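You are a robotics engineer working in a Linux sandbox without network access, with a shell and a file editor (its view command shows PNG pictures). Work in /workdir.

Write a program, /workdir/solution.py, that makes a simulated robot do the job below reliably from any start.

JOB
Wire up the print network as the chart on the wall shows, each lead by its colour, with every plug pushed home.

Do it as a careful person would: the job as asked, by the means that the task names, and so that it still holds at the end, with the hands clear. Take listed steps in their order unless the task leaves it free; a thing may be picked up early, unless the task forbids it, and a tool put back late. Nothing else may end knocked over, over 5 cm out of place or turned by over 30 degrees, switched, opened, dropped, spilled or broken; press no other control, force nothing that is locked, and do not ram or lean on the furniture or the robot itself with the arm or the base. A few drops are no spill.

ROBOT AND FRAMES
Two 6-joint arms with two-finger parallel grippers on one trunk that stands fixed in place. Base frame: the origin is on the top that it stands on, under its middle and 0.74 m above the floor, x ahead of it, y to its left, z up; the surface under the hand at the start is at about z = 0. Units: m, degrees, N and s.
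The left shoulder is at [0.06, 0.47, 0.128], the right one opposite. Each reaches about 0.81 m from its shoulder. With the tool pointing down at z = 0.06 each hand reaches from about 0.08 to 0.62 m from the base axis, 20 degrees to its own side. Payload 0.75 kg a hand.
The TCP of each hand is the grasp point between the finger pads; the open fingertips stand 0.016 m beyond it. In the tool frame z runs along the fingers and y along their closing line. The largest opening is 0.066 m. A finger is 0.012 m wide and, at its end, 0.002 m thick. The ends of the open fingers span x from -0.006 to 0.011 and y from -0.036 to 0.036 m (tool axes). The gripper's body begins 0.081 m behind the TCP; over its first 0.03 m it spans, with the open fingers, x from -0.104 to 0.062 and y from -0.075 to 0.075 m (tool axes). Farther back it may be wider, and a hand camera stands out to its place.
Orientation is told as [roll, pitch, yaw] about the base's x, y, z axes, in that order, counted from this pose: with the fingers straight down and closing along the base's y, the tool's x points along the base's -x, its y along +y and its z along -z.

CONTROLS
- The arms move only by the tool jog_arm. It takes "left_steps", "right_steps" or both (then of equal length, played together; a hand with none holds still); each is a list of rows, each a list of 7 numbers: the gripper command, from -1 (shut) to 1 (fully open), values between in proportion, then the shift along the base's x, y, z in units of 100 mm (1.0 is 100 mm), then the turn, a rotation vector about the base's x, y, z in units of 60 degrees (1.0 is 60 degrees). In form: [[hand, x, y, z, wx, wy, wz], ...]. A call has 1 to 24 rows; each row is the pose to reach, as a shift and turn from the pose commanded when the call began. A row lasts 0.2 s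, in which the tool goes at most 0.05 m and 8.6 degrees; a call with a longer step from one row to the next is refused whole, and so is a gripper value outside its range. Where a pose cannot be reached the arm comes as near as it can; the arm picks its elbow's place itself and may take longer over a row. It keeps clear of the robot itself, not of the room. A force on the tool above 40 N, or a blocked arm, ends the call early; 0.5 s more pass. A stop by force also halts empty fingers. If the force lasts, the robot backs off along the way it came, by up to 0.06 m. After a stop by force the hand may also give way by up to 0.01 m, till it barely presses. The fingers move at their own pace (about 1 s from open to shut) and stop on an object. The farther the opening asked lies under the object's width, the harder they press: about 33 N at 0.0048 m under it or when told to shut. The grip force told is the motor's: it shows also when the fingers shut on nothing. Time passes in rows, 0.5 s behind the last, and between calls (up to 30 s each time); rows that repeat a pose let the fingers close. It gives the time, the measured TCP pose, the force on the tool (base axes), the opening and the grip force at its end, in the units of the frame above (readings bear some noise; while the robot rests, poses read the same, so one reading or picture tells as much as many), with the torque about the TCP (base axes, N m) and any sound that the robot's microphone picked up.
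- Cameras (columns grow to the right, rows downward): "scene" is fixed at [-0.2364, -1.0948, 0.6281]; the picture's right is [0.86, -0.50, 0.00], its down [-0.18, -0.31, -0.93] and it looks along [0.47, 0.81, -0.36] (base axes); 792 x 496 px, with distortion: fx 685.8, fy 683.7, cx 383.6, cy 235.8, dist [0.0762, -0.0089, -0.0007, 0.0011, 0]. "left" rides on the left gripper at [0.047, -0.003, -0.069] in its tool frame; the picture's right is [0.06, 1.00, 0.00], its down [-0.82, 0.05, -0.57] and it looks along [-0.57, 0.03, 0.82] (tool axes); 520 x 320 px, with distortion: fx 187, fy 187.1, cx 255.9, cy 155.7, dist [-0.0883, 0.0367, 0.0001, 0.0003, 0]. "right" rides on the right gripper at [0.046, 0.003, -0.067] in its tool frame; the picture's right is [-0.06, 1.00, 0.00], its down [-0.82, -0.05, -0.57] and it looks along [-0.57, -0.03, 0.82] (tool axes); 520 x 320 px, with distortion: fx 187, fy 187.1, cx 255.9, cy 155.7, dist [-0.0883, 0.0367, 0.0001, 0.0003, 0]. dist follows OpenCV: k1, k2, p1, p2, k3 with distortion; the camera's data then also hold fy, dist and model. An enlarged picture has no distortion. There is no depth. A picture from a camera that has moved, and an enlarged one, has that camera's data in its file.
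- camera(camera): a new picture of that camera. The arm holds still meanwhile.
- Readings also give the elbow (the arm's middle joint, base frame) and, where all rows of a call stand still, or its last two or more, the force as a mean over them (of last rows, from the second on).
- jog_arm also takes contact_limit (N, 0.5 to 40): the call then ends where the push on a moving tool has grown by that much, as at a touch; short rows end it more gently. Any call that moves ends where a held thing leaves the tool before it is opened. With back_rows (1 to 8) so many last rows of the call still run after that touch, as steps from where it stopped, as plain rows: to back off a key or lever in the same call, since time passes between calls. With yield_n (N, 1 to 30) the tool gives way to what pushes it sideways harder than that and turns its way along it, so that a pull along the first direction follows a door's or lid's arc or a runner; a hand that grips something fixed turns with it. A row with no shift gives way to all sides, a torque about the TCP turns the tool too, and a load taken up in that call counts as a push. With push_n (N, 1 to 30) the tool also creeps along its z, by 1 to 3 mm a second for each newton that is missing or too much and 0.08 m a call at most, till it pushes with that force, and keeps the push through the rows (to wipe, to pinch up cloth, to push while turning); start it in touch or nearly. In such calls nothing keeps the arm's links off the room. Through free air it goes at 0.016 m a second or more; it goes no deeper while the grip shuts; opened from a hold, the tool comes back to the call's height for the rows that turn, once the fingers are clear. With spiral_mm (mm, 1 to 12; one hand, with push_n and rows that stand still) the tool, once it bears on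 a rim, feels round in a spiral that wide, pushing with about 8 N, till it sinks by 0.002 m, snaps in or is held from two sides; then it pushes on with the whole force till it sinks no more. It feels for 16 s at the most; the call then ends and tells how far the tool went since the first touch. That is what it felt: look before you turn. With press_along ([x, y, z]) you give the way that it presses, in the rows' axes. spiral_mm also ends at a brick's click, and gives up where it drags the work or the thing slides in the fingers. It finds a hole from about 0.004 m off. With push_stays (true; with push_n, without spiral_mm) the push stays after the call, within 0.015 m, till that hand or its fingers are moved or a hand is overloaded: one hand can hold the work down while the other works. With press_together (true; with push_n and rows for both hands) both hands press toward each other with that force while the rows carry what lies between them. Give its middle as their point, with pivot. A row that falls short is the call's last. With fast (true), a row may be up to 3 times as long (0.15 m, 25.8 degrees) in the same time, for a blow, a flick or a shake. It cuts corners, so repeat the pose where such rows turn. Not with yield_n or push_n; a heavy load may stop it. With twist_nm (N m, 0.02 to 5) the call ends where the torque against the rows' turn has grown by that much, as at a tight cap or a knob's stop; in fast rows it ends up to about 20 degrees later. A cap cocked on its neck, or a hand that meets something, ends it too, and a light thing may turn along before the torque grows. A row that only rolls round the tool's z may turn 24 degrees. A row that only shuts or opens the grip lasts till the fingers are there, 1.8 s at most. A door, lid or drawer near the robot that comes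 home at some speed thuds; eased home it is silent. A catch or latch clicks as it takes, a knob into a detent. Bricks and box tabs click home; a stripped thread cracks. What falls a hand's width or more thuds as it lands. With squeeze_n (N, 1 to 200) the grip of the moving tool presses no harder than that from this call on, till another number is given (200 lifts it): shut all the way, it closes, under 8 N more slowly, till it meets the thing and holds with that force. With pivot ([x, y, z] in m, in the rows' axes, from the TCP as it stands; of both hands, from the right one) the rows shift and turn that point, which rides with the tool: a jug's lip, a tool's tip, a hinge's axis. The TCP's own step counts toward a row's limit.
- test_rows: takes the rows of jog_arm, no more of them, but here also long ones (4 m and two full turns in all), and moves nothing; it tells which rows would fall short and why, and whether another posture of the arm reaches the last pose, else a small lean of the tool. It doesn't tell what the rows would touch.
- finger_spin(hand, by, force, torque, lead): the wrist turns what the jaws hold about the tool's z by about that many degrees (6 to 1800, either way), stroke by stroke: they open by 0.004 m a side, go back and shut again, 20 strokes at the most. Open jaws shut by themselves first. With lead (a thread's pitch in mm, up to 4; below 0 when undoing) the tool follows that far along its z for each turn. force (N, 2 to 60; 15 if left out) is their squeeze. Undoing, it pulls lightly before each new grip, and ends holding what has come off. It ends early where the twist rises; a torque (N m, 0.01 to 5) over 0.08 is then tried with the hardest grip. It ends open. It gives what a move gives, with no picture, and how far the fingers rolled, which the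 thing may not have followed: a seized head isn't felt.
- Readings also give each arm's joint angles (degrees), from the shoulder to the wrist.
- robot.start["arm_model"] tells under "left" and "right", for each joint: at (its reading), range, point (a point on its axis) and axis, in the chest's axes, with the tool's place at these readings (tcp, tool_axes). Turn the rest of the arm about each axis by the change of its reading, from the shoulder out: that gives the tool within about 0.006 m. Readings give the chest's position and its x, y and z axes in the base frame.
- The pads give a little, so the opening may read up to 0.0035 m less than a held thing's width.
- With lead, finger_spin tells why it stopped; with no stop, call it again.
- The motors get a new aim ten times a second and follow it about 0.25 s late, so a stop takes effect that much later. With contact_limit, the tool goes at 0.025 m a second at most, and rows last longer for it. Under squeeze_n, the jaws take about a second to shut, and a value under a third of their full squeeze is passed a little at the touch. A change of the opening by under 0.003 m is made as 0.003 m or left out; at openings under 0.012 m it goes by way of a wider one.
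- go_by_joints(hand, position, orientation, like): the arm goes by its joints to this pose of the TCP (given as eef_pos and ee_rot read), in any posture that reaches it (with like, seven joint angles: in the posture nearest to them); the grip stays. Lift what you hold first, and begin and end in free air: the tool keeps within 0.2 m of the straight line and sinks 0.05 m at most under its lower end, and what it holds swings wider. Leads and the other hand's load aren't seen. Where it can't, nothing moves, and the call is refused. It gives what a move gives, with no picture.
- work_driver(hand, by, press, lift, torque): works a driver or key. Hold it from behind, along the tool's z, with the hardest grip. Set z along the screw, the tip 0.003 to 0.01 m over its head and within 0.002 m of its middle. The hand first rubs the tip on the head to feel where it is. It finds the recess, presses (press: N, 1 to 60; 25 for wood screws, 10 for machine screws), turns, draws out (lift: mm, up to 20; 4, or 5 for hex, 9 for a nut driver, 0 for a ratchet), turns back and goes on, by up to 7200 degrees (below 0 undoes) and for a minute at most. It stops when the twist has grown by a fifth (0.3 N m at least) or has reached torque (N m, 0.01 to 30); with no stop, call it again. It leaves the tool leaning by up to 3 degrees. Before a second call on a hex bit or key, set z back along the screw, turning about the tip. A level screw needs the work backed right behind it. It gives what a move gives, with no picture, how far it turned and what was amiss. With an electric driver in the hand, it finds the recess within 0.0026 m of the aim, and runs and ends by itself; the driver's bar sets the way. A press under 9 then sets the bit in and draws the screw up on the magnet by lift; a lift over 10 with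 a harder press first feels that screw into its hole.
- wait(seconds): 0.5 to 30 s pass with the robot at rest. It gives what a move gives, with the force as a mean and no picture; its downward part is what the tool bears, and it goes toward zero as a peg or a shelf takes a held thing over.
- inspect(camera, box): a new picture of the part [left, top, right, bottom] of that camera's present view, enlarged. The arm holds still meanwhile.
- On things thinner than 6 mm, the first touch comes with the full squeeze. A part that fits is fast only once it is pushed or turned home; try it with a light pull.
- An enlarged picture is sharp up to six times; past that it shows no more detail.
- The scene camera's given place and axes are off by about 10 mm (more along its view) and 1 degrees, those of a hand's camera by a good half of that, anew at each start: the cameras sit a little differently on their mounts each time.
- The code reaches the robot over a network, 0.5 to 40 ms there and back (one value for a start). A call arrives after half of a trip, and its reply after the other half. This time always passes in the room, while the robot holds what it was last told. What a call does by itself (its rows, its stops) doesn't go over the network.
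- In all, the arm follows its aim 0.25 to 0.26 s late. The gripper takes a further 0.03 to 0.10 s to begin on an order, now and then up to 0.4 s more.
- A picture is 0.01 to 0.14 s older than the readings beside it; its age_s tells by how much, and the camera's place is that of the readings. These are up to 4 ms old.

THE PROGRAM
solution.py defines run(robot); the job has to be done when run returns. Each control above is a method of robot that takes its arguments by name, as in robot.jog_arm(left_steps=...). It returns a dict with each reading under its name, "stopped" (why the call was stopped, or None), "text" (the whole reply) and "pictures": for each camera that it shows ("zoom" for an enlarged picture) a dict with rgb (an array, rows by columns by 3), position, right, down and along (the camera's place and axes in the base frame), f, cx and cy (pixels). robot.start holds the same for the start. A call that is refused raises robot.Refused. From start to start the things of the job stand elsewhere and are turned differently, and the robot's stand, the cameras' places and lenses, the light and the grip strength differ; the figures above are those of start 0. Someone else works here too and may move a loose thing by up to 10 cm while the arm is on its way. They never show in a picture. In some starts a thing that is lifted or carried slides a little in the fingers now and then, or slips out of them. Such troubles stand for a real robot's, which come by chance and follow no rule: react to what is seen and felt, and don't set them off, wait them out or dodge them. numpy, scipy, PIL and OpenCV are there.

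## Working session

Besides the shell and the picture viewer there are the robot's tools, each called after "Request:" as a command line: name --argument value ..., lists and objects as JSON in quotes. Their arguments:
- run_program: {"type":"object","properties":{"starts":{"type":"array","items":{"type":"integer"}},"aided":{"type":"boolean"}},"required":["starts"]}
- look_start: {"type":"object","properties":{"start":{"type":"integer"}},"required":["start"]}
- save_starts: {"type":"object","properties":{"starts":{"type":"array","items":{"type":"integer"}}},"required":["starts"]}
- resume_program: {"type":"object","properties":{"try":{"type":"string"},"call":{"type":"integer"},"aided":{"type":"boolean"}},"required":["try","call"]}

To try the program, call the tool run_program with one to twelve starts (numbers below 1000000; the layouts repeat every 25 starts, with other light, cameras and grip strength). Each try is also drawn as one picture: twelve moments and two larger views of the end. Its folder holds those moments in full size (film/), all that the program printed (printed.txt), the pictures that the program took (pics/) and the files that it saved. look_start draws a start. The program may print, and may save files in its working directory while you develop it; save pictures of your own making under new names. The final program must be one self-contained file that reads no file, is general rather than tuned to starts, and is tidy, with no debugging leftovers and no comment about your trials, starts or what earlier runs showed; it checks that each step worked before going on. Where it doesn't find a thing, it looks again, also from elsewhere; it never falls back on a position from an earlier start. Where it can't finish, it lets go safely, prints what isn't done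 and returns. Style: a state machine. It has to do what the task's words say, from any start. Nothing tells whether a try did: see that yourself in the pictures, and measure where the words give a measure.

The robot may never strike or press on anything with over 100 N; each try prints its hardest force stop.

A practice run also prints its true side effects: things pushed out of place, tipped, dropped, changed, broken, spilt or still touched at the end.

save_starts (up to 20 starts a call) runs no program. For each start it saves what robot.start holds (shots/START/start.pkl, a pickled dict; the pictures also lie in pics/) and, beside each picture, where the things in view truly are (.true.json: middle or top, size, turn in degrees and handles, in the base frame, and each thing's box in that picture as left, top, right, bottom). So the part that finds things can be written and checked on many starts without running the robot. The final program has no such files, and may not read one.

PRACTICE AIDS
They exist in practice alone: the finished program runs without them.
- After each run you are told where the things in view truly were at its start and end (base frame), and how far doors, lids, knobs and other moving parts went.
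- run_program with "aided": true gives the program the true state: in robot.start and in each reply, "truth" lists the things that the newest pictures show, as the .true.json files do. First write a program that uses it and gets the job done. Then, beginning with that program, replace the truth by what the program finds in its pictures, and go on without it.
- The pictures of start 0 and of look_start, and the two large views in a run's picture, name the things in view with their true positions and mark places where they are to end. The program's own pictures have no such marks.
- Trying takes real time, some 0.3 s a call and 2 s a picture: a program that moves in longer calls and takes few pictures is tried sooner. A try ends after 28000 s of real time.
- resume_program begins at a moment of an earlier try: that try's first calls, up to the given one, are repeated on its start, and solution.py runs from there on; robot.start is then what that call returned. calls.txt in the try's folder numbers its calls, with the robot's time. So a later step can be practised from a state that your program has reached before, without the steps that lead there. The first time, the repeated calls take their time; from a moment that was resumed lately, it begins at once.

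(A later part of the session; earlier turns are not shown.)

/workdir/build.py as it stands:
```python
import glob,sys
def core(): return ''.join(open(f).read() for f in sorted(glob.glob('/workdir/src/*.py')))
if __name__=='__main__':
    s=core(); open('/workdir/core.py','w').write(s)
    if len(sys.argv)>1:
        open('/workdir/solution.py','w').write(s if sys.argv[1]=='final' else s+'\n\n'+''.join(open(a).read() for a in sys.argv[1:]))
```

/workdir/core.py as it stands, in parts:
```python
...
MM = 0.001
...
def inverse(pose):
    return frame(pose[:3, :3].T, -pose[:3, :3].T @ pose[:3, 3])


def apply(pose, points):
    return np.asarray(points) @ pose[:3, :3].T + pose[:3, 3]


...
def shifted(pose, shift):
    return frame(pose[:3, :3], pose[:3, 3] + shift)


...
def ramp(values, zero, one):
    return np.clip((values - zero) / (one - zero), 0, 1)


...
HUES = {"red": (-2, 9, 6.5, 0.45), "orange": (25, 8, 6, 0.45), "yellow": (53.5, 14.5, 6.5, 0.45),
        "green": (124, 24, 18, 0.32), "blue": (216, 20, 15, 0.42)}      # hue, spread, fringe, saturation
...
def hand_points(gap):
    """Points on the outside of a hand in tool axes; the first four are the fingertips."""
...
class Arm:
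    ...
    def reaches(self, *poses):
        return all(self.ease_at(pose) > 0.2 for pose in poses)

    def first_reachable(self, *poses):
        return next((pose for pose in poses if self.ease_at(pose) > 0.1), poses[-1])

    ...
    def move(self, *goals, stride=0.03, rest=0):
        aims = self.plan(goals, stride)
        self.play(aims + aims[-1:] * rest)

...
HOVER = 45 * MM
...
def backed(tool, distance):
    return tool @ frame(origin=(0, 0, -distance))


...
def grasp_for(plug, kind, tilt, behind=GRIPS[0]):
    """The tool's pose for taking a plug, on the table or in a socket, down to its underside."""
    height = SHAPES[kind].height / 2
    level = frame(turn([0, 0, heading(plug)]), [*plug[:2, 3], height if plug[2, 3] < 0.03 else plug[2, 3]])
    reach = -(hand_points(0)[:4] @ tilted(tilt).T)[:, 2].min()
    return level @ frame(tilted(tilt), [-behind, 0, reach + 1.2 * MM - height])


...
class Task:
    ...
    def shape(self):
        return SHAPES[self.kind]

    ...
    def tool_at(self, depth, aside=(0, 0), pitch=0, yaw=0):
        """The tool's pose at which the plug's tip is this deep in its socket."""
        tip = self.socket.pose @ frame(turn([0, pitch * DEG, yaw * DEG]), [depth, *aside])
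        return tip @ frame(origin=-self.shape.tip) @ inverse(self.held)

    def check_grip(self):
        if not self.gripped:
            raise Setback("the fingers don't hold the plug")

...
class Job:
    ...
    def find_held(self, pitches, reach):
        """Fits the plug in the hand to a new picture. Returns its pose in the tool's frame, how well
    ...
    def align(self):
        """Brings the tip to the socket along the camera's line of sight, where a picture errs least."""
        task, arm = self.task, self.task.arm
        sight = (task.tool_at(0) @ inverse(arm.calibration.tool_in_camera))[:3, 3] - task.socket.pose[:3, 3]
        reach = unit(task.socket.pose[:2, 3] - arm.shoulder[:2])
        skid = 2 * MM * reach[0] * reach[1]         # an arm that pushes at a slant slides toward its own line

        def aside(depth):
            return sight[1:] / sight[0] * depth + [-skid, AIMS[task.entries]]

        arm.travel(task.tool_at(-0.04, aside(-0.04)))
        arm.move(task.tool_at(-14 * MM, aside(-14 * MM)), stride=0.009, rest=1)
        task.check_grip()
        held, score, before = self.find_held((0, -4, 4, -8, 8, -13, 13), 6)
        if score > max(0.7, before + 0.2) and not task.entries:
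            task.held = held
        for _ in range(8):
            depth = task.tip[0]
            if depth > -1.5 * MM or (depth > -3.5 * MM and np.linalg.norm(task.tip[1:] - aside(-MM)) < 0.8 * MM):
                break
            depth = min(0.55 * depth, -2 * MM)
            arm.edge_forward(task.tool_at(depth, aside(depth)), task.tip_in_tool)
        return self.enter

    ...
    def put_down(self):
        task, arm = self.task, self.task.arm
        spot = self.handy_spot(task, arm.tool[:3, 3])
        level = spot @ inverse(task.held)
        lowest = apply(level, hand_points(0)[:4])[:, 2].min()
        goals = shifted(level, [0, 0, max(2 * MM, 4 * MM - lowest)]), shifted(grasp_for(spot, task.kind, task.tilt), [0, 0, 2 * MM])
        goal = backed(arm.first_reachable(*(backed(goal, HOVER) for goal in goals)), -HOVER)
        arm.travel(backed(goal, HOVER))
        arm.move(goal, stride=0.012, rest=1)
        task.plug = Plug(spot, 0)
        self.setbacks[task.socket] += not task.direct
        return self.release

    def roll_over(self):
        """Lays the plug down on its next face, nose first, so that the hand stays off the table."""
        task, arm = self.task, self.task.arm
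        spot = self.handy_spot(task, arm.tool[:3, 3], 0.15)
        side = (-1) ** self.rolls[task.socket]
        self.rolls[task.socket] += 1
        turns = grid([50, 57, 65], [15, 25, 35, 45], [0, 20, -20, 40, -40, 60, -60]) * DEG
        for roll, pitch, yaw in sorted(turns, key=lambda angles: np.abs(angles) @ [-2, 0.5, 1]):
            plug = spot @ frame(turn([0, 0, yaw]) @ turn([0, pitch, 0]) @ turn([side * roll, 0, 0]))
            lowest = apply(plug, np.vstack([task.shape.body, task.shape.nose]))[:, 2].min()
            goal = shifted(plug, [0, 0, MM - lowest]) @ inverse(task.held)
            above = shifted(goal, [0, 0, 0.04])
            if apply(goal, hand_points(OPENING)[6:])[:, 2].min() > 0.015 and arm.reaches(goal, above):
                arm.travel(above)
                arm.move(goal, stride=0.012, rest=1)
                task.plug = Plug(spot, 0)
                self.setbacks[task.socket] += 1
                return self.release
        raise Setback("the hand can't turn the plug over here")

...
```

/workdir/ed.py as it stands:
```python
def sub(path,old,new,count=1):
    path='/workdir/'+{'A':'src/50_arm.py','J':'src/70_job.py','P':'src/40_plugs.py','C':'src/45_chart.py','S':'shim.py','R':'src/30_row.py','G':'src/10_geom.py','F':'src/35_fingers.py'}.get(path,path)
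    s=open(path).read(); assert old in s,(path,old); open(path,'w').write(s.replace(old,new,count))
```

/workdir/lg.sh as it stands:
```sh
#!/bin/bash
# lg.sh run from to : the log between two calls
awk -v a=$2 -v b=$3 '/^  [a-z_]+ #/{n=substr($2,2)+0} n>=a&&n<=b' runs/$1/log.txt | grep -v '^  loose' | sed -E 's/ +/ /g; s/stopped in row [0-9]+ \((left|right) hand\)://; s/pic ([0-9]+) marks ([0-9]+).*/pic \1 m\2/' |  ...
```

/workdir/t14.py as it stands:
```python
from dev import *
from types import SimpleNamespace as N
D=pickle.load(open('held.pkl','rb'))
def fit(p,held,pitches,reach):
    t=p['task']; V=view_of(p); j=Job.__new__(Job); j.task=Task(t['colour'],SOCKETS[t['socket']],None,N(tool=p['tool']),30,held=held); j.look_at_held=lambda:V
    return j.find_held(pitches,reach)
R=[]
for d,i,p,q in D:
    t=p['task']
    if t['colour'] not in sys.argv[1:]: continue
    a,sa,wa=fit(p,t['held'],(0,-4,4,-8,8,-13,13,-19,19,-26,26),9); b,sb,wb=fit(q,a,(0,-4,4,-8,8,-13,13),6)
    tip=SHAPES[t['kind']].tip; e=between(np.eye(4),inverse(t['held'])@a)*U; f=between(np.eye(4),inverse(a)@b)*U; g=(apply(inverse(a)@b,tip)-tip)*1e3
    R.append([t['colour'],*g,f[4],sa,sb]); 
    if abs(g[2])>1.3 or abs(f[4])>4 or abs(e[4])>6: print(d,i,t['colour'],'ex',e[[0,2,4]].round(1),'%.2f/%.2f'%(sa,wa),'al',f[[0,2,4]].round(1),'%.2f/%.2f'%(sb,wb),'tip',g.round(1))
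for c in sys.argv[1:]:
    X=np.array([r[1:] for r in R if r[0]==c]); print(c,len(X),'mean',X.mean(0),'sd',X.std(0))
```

View /workdir/v/a.png

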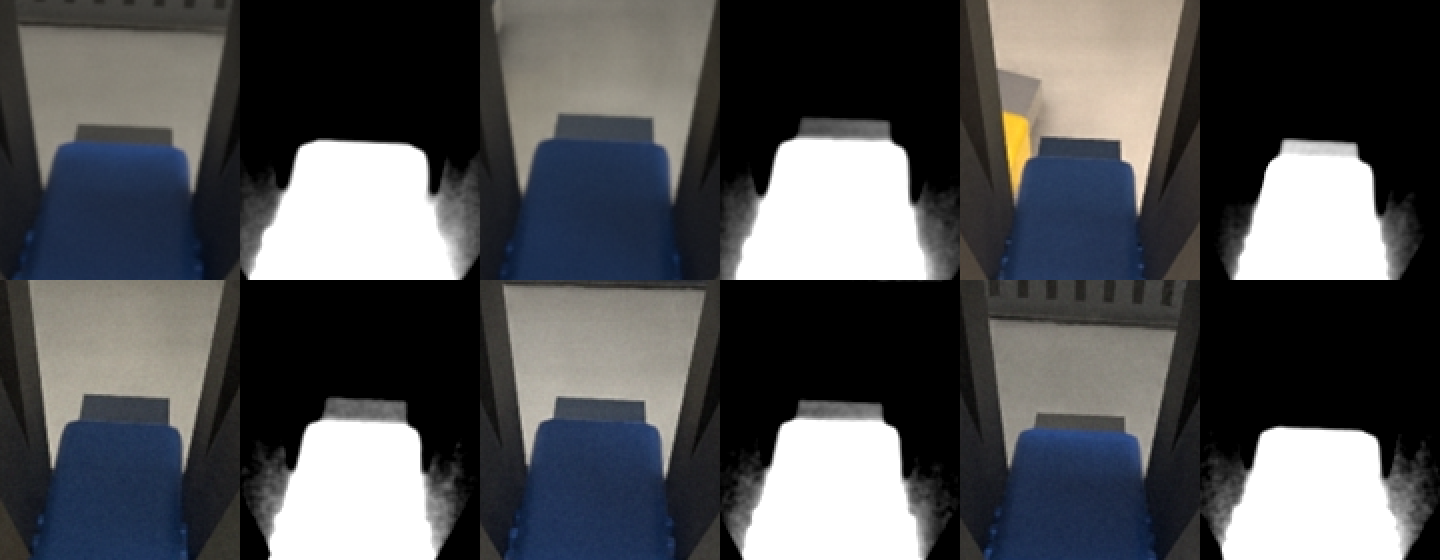

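```bash
cd /workdir && python3 - <<'E'
from ed import sub
sub('P','''            elif colour == "shaded grey":       # between''','''            elif colour == "shaded blue":       # deeper than the metal nose, which may mirror a blue front
                likeness = self.likeness("blue") * ramp(saturation, 0.3, 0.48)
            elif colour == "shaded grey":       # between''')
sub('P','for other in HUES if other != colour], axis=0)','for other in HUES if other not in colour], axis=0)')
sub('P','''            if colour in HUES:      # the metal nose mirrors a little of a front's colour''','''            if colour.split()[-1] in HUES:      # the metal nose mirrors a little of a front's colour''')
sub('J','''        return self.colour.replace("grey", "shaded grey")''','''        return f"shaded {self.colour}" if self.colour in ("grey", "blue") else self.colour''')
E
python3 build.py && python3 t14.py blue; python3 t14.py yellow green red orange black grey
```

```text
041_start27 54 blue ex [-0.3 -0.9  8.5] 0.86/0.67 al [-0.5  0.5  0.9] 0.85/0.83 tip [-0.5 -0.1 -0. ]
041_start27 56 blue ex [ 0.3 -1.6  7. ] 0.85/0.60 al [ 0.1  0.1 -0. ] 0.79/0.82 tip [0.1 0.1 0.1]
041_start30 71 blue ex [-3.7  1.7  6.4] 0.70/0.87 al [-0.6  0.2 -0.8] 0.75/0.70 tip [-0.6 -0.2  0.6]
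041_start33 77 blue ex [ 0.3 -2.2  9.2] 0.92/0.75 al [-0.6  0.7  1.4] 0.99/0.98 tip [-0.6  0.2 -0. ]
041_start33 79 blue ex [ 0.  -2.1 11.5] 0.96/0.75 al [-0.7  0.7  1.3] 0.99/0.96 tip [-0.7 -0.   0.1]
041_start33 100 blue ex [-1.  -0.4  9.1] 0.94/0.60 al [-1.7  0.8  2.4] 0.91/0.93 tip [-1.7 -0.3 -0.4]
041_start35 35 blue ex [ 1.4 -1.2 -6.1] 0.84/0.89 al [-0.8  0.7  1.6] 0.86/0.87 tip [-0.8 -0.  -0.1]
blue 73 mean [-0.6  -0.1   0.1   0.65  0.91  0.91] sd [0.6  0.17 0.22 0.82 0.08 0.09]
034_start10 26 black ex [ 1.2  0.6 -1. ] 1.00/0.90 al [ -0.    2.7 -18.5] 0.49/0.38 tip [-1.3 -0.2 10.3]
034_start10 73 black ex [ 0.2  1.2 -8.8] 0.91/0.72 al [ 0.7 -0.5 -1.5] 0.72/0.68 tip [0.7 0.2 0.1]
034_start13 40 black ex [ 0.2 -0.3  0.4] 1.00/1.00 al [ 1.1 -0.2 -4.3] 0.46/0.43 tip [ 1.  -0.1  1.6]
034_start4 21 black ex [0.3 0.8 0.4] 0.96/1.00 al [ -0.4   3.  -18.4] 0.45/0.43 tip [-1.7 -0.4 10.6]
034_start4 55 grey ex [0.2 0.6 0.8] 0.84/0.85 al [ 5.2  2.2 16.3] 0.64/0.34 tip [ 4.2 -0.1 -4.6]
034_start5 78 red ex [  1.4   0.9 -12.5] 0.87/0.57 al [-0.7  0.9  2.2] 0.94/0.87 tip [-0.7  0.  -0. ]
034_start6 35 black ex [-0.9  1.3 -0.1] 1.00/1.00 al [ 0.1  0.5 -3.6] 0.67/0.66 tip [0.  0.1 2. ]
034_start7 16 black ex [ 4.9 -0.9  4.6] 0.75/0.78 al [-1.5  0.9 -3.5] 0.35/0.11 tip [-1.5 -0.2  2.4]
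034_start7 53 green ex [ 0.7 -0.2 -7.7] 1.00/0.98 al [ 0.5 -0.5 -1.1] 1.00/1.00 tip [ 0.5 -0.1  0.1]
034_start9 39 green ex [ 0.1 -0.3 -0.3] 0.92/0.91 al [-0.5  0.1 -3.1] 1.00/1.00 tip [-0.5  0.1  1.7]
034_start9 60 green ex [-0.4 -1.4  7. ] 0.58/0.73 al [-0.5  1.6 -6. ] 0.69/0.53 tip [-0.7  0.7  4.7]
037_start15 21 black ex [-0.5  0.5 -0.3] 0.96/1.00 al [ 2.4 -0.8 -8.3] 0.35/0.30 tip [ 2.2 -0.4  2.6]
037_start15 26 black ex [-0.3 -0.1 -0.4] 0.96/0.99 al [ 2.6 -1.6 -4.1] 0.46/0.49 tip [ 2.6 -0.1  0.1]
037_start15 73 grey ex [ 0.3  0.3 -0.8] 0.95/0.96 al [-1.6 -1.  -7.7] 0.40/0.35 tip [-1.8  0.2  2.2]
037_start15 77 red ex [  2.1  -0.2 -12.9] 0.89/0.40 al [-1.2  1.4  2.8] 0.87/0.88 tip [-1.2 -0.   0.1]
037_start17 59 grey ex [-1.  -0.4  6.9] 0.96/0.87 al [ 1.  -0.6 -0.5] 0.94/0.93 tip [ 1.   0.  -0.4]
037_start19 42 black ex [ 1.4  1.3 -3.1] 1.00/0.82 al [ 1.8 -1.5 -8.1] 0.62/0.50 tip [ 1.5 -0.3  1.9]
037_start19 57 grey ex [ 0.5 -2.3 10.3] 1.00/0.70 al [ 0.1  0.1 -0.8] 0.97/0.99 tip [ 0.1 -0.1  0.5]
037_start20 17 black ex [ 1.1 -0.2 -1.3] 0.94/1.00 al [  2.5  -3.4 -13.2] 0.55/0.29 tip [ 1.9 -0.5  2.1]
037_start20 22 black ex [ 0.2  0.5 -0.6] 1.00/1.00 al [ 2.8 -1.8 -4.1] 0.46/0.39 tip [ 2.7 -0.2 -0.1]
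037_start20 70 grey ex [-0.4 -1.4  7.3] 1.00/0.74 al [ 1.1 -0.8 -0.3] 0.89/0.89 tip [ 1.1 -0.3 -0.7]
037_start21 21 black ex [ 0.2  0.  -0.6] 1.00/1.00 al [  1.    1.1 -16.3] 0.45/0.33 tip [0.  0.5 7.8]
037_start23 21 black ex [ 0.7 -0.1 -1.2] 1.00/1.00 al [ 2.1 -1.2 -5.4] 0.59/0.58 tip [ 2. -0.  1.]
037_start23 26 black ex [0.2 0.2 0. ] 1.00/1.00 al [ 1.   0.2 -8. ] 0.46/0.45 tip [0.8 0.1 3.5]
037_start24 25 black ex [-0.3  0.6  0.3] 0.96/1.00 al [ -0.5   3.  -17. ] 0.39/0.30 tip [-1.6 -0.2 10. ]
037_start24 30 black ex [ 0.7  0.4 -0.9] 0.96/0.98 al [ 1.5 -0.6 -4. ] 0.52/0.38 tip [ 1.4 -0.4  1.1]
040_start28 20 black ex [-0.8  0.4  0.7] 1.00/1.00 al [ -0.1   2.2 -15.4] 0.39/0.44 tip [-1.   0.2  8.5]
041_start25 30 black ex [-1.1  0.9 -0.7] 1.00/0.99 al [ 1.8 -0.5 -6.4] 0.60/0.65 tip [ 1.6 -0.3  2.2]
041_start25 64 grey ex [-1.1  0.8 -0.7] 0.95/0.95 al [ 5.3  2.4 13. ] 0.60/0.30 tip [ 4.6 -0.6 -3. ]
041_start27 21 black ex [-0.  -0.2  0.4] 1.00/0.95 al [ 2.4 -1.  -5.6] 0.43/0.24 tip [ 2.3 -0.2  1.3]
041_start27 26 black ex [ 1.  -0.3 -0.3] 1.00/1.00 al [ 1.1 -0.2 -4.8] 0.61/0.56 tip [ 1.  -0.1  1.8]
041_start27 65 yellow ex [ 1.1 -0.7  0.6] 0.80/0.77 al [-1.7 -1.4 15.1] 0.69/0.64 tip [-2.8 -0.7 -9.3]
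041_start31 30 black ex [ 0.7  0.5 -0.9] 1.00/1.00 al [ 2.2 -0.7 -7. ] 0.48/0.37 tip [ 2.1 -0.3  2.2]
041_start31 39 black ex [ 0.6 -0.3  0.4] 1.00/1.00 al [ 1.8 -0.4 -7. ] 0.31/0.30 tip [ 1.6 -0.6  2.6]
041_start32 18 black ex [ 7.6 -2.   4.8] 0.87/0.46 al [ 2.6 -2.4 -8.2] 0.45/0.09 tip [ 2.3 -0.8  1. ]
041_start33 16 black ex [ 5.1 -1.5  3.3] 0.94/0.75 al [ 0.3 -1.7 -6.8] 0.41/0.09 tip [0.2 0.4 1.1]
041_start33 21 black ex [ 2.2 -0.2  0. ] 1.00/1.00 al [ 2.  -0.7 -5.6] 0.49/0.32 tip [ 1.9 -0.2  1.7]
041_start33 25 grey ex [ 1.  -0.2 -0.4] 0.88/0.88 al [ 7.5  0.8 15.8] 0.52/0.35 tip [ 6.6 -0.1 -5.7]
041_start33 90 grey ex [ 0.8 -0.5 -1.3] 0.85/0.84 al [ 5.3  2.2 18.6] 0.73/0.41 tip [ 4.1 -0.1 -5.5]
041_start33 92 grey ex [ -5.1  -3.6 -17.5] 0.96/0.64 al [ 7.   1.4 16.3] 0.57/0.38 tip [ 6.  -0.2 -5.4]
041_start34 36 black ex [-3.1 -1.3 -4.1] 1.00/0.75 al [ 0.6 -0.  -4.9] 0.77/0.73 tip [ 0.5 -0.1  2. ]
041_start35 55 grey ex [ 0.5 -0.5  8.2] 1.00/0.97 al [ 0.9 -0.5 -1.4] 0.97/0.96 tip [ 0.8 -0.   0.1]
041_start36 32 orange ex [-11.5   1.6 -10.2] 0.75/0.43 al [ 0.2 -0.2 -0.5] 0.90/0.91 tip [ 0.2  0.  -0. ]
041_start36 55 grey ex [-0.9  0.4 -0.8] 0.96/0.95 al [ 5.   1.8 17.2] 0.79/0.60 tip [ 3.9 -0.2 -5.3]
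041_start37 100 grey ex [ -6.5  -0.9 -15. ] 0.73/0.58 al [ 4.  -0.4  6.1] 0.66/0.70 tip [ 3.9 -0.5 -2.9]
yellow 63 mean [-0.46 -0.02 -0.07  0.62  0.91  0.91] sd [0.71 0.13 1.18 2.01 0.06 0.06]
green 69 mean [-0.48 -0.03  0.22  0.25  0.94  0.95] sd [0.68 0.12 0.62 1.24 0.07 0.06]
red 64 mean [ 0.01  0.   -0.06  0.73  0.91  0.91] sd [0.38 0.12 0.16 0.57 0.05 0.06]
orange 65 mean [-0.16 -0.01  0.16  0.32  0.92  0.92] sd [0.39 0.08 0.32 0.66 0.05 0.05]
black 65 mean [ 1.06 -0.05  1.32 -4.48  0.98  0.55] sd [1.02 0.24 2.53 4.35 0.04 0.13]
grey 66 mean [ 0.63 -0.01 -0.44  1.43  0.96  0.8 ] sd [1.62 0.17 1.55 5.   0.07 0.17]
```

```bash
cd /workdir && grep -n "def descend" -A12 src/70_job.py; sed -n 466,480p runs/041_start37/log.txt | cut -c1-150; ./lg.sh 050_start30 221 262 140
```

```text
471:    def descend(self, pose):
472-        """Moves the open fingers to a pose by the table. Returns how near they are: below 1 is well."""
473-        arm = self.task.arm
474-        arm.move(pose, stride=0.014, rest=1)
475-        error = between(arm.tool, pose)[:3]
476-        if np.linalg.norm(error / [11 * MM, 11 * MM, 6.5 * MM]) > 1:
477-            raise Setback("something is in the hand's way")
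478-        return np.linalg.norm(error / [3.5 * MM, 3.5 * MM, 1.8 * MM])
479-
480-    def shut_at(self, pose):
481-        for _ in range(3):
482-            error = self.descend(pose)
483-            if error < 1:
  release #362 t=577.6
    pic 81 marks 1464 1464 [-0.3  0.1  0.  -0.   0.1  0.1] chi 0
  loose red(-33,-257,13,1.0) gre(-38,-207,52,0.8)
  choose #366 t=583.4
== grey LABEL PRINTER USB right 15 INDIRECT-CORD [ -38.1 -207.2    5.9    0.2    1.    52. ] 0.79
  take_cord #366 t=583.4
    pic 82 marks 193 193 [ 0.1 -0.5 -0.   0.2 -0.  -0.1] chi 2
    cord 4 3 4 4 4 3 3 3 3 3 3 3
    cordgrasp right [ -65.8 -242.7   17.6    0.   -30.    52. ]
    descended [-0.1  1.2 -0.1] gap 2.2
  drag #372 t=593.6
    spot [ -90.  -207.2    0. ]
  release #373 t=597.5
    pic 83 marks 1310 1310 [-0.4  0.3  0.1 -0.   0.   0. ] chi 0
  loose red(-78,-210,36,0.9) gre(-85,-191,54,0.6)
 roll_over #221 t=354.8 
 spot [-180. -56.7 0. ]
 release #223 t=361.6 
 pic 2 m915
 choose #227 t=367.9 
== green GATEWAY LAN 2 right 25 [-185.3 -17.7 6.7 -3.4 -0. 58.9] 0.94
 approach #227 t=367.9 
 pic 3 m0
 cord 6 6 6 6
 grasp #230 t=373.4 
 #231 err [-5.6 -6.7 13.3] F [-5.7 -8.6 1.6] gap 26.1 
 #232 err [0.5 0.1 1.1] F [-4. -8.5 2. ] gap 26.1 
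 #233 err [0.9 0.2 1.2] F [-2.7 -7.8 1.4] gap 13.3 
 lift #233 t=377.2 
 pic 4 m0
 roll_over #235 t=379.5 
 spot [-150. -53.1 0. ]
 release #237 t=384.6 
 pic 5 m955
 choose #241 t=391.4 
== green GATEWAY LAN 2 right 30 INDIRECT-CORD [-134.2 -52.2 7.1 -0.5 0.1 54.3] 0.67
 take_cord #241 t=391.4 
 pic 6 m0
 cord 6 6 5 6 6 6 6 6 6 6 6 6 6 5 0 0 0
 cordgrasp right [-164.2 -94.2 17.6 0. -30. 54.9] pull [-40.8 -19. 0. ]
 descended [1.3 1.7 0.4] gap 2.3
 drag #247 t=402.4 
 release #248 t=404.1 
 pic 7 m909
 choose #252 t=410.1 
== green GATEWAY LAN 2 right 30 [-177.7 -70.4 6.8 -3. 0.6 62.4] 0.94
 approach #252 t=410.1 
 pic 8 m0
 cord 6 6 6 6
 grasp #255 t=416.0 
 #256 err [-4.5 -8.6 13.5] F [-5.1 -7. 1.8] gap 26.1 
 #257 err [ 1. -0.7 -0.5] F [-2.6 -7.1 2. ] gap 26.1 
 #258 err [ 1.1 0.3 -0.2] F [-1.9 -5.4 1.5] gap 13.3 
 lift #258 t=419.8 
 pic 9 m0
 roll_over #260 t=422.0 
 spot [-150. -28.5 0. ]
 release #262 t=429.0 
 pic 10 m865
```

```bash
cd /workdir && cat runs/03[2-9]_*/log.txt runs/04[01]_*/log.txt | grep SETBACK | sed -E 's/ [A-Z][A-Z 12]+ (Setback|Unreachable|Refused)/:/' | cut -c14-110 | sort | uniq -c | sort -rn | head -30
python3 - <<'E'
from ed import sub
sub('J','''        held, score, before = self.find_held((0, -4, 4, -8, 8, -13, 13), 6)
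        if score > max(0.7, before + 0.2) and not task.entries:
            task.held = held
''','''        _, score, before = self.find_held((0, -4, 4, -8, 8, -13, 13), 6)
        if score > max(0.65, before + 0.2) and not task.entries:        # it seems to have slid on the way
            task.entries += 1
            arm.move(task.tool_at(-0.04, aside(-0.04)))
            return self.examine
''')
sub('J','''        level = spot @ inverse(task.held)
        lowest = apply(level, hand_points(0)[:4])[:, 2].min()
        goals = shifted(level, [0, 0, max(2 * MM, 4 * MM - lowest)]), shifted(grasp_for(spot, task.kind, task.tilt), [0, 0, 2 * MM])
        goal = backed(arm.first_reachable(*(backed(goal, HOVER) for goal in goals)), -HOVER)
        arm.travel''','''        goal = task.grounded(spot @ inverse(task.held))
        if not arm.reaches(goal, backed(goal, HOVER)):
            goal = task.grounded(grasp_for(spot, task.kind, task.tilt))
        arm.travel''')
sub('J','''    def check_grip(self):''','''    def grounded(self, tool):
        """This pose of the tool, raised or lowered until the plug or a fingertip is just above the table."""
        plug = apply(tool @ self.held, np.vstack([self.shape.body, self.shape.nose]))
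        lowest = min(plug[:, 2].min() - 2 * MM, apply(tool, hand_points(0)[:4])[:, 2].min() - 3.2 * MM)
        return shifted(tool, [0, 0, -lowest])

    def check_grip(self):''')
sub('J','''            lowest = apply(plug, np.vstack([task.shape.body, task.shape.nose]))[:, 2].min()
            goal = shifted(plug, [0, 0, MM - lowest]) @ inverse(task.held)
''','''            goal = task.grounded(plug @ inverse(task.held))
''')
E
awk 'length>118{print FILENAME":"FNR": "length}' src/*.py; echo '{}' > cfg.json; python3 build.py shim.py
```

```text
     16 examine: the plug has slid too far in the fingers -> put_down
     14 approach: the plug is not where it was -> release
     12 grasp: the fingers don't hold the plug -> release
      7 grasp: something is in the hand's way -> release
      6 lift: a cord is caught between the fingers -> put_down
      6 grasp: stopped in row 3 (right hand): the force on the tool passed its limit at 40 N (the reading
      3 take_cord: no place to take the cord -> release
      2 grasp: no straight way -> release
      1 take_cord: the fingers don't hold the cord -> release
      1 release None Unreachable no straight way -> choose
      1 put_down: no straight way -> release
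      1 grasp: stopped in row 4 (right hand): the force on the tool passed its limit at 40 N (the reading
      1 grasp: stopped in row 3 (right hand): the force on the tool passed its limit at 47 N (the reading
      1 grasp: stopped in row 3 (left hand): the force on the tool passed its limit at 64 N (the readings
      1 grasp: stopped in row 2 (right hand): the force on the tool passed its limit at 43 N (the reading
      1 examine: stopped in row 14 (right hand): the held thing left the tool; the commanded pose is now 
src/50_arm.py:274: 120
src/50_arm.py:400: 121
src/70_job.py:329: 120
src/70_job.py:332: 129
src/70_job.py:343: 122
src/70_job.py:371: 132
src/70_job.py:376: 129
src/70_job.py:398: 123
```

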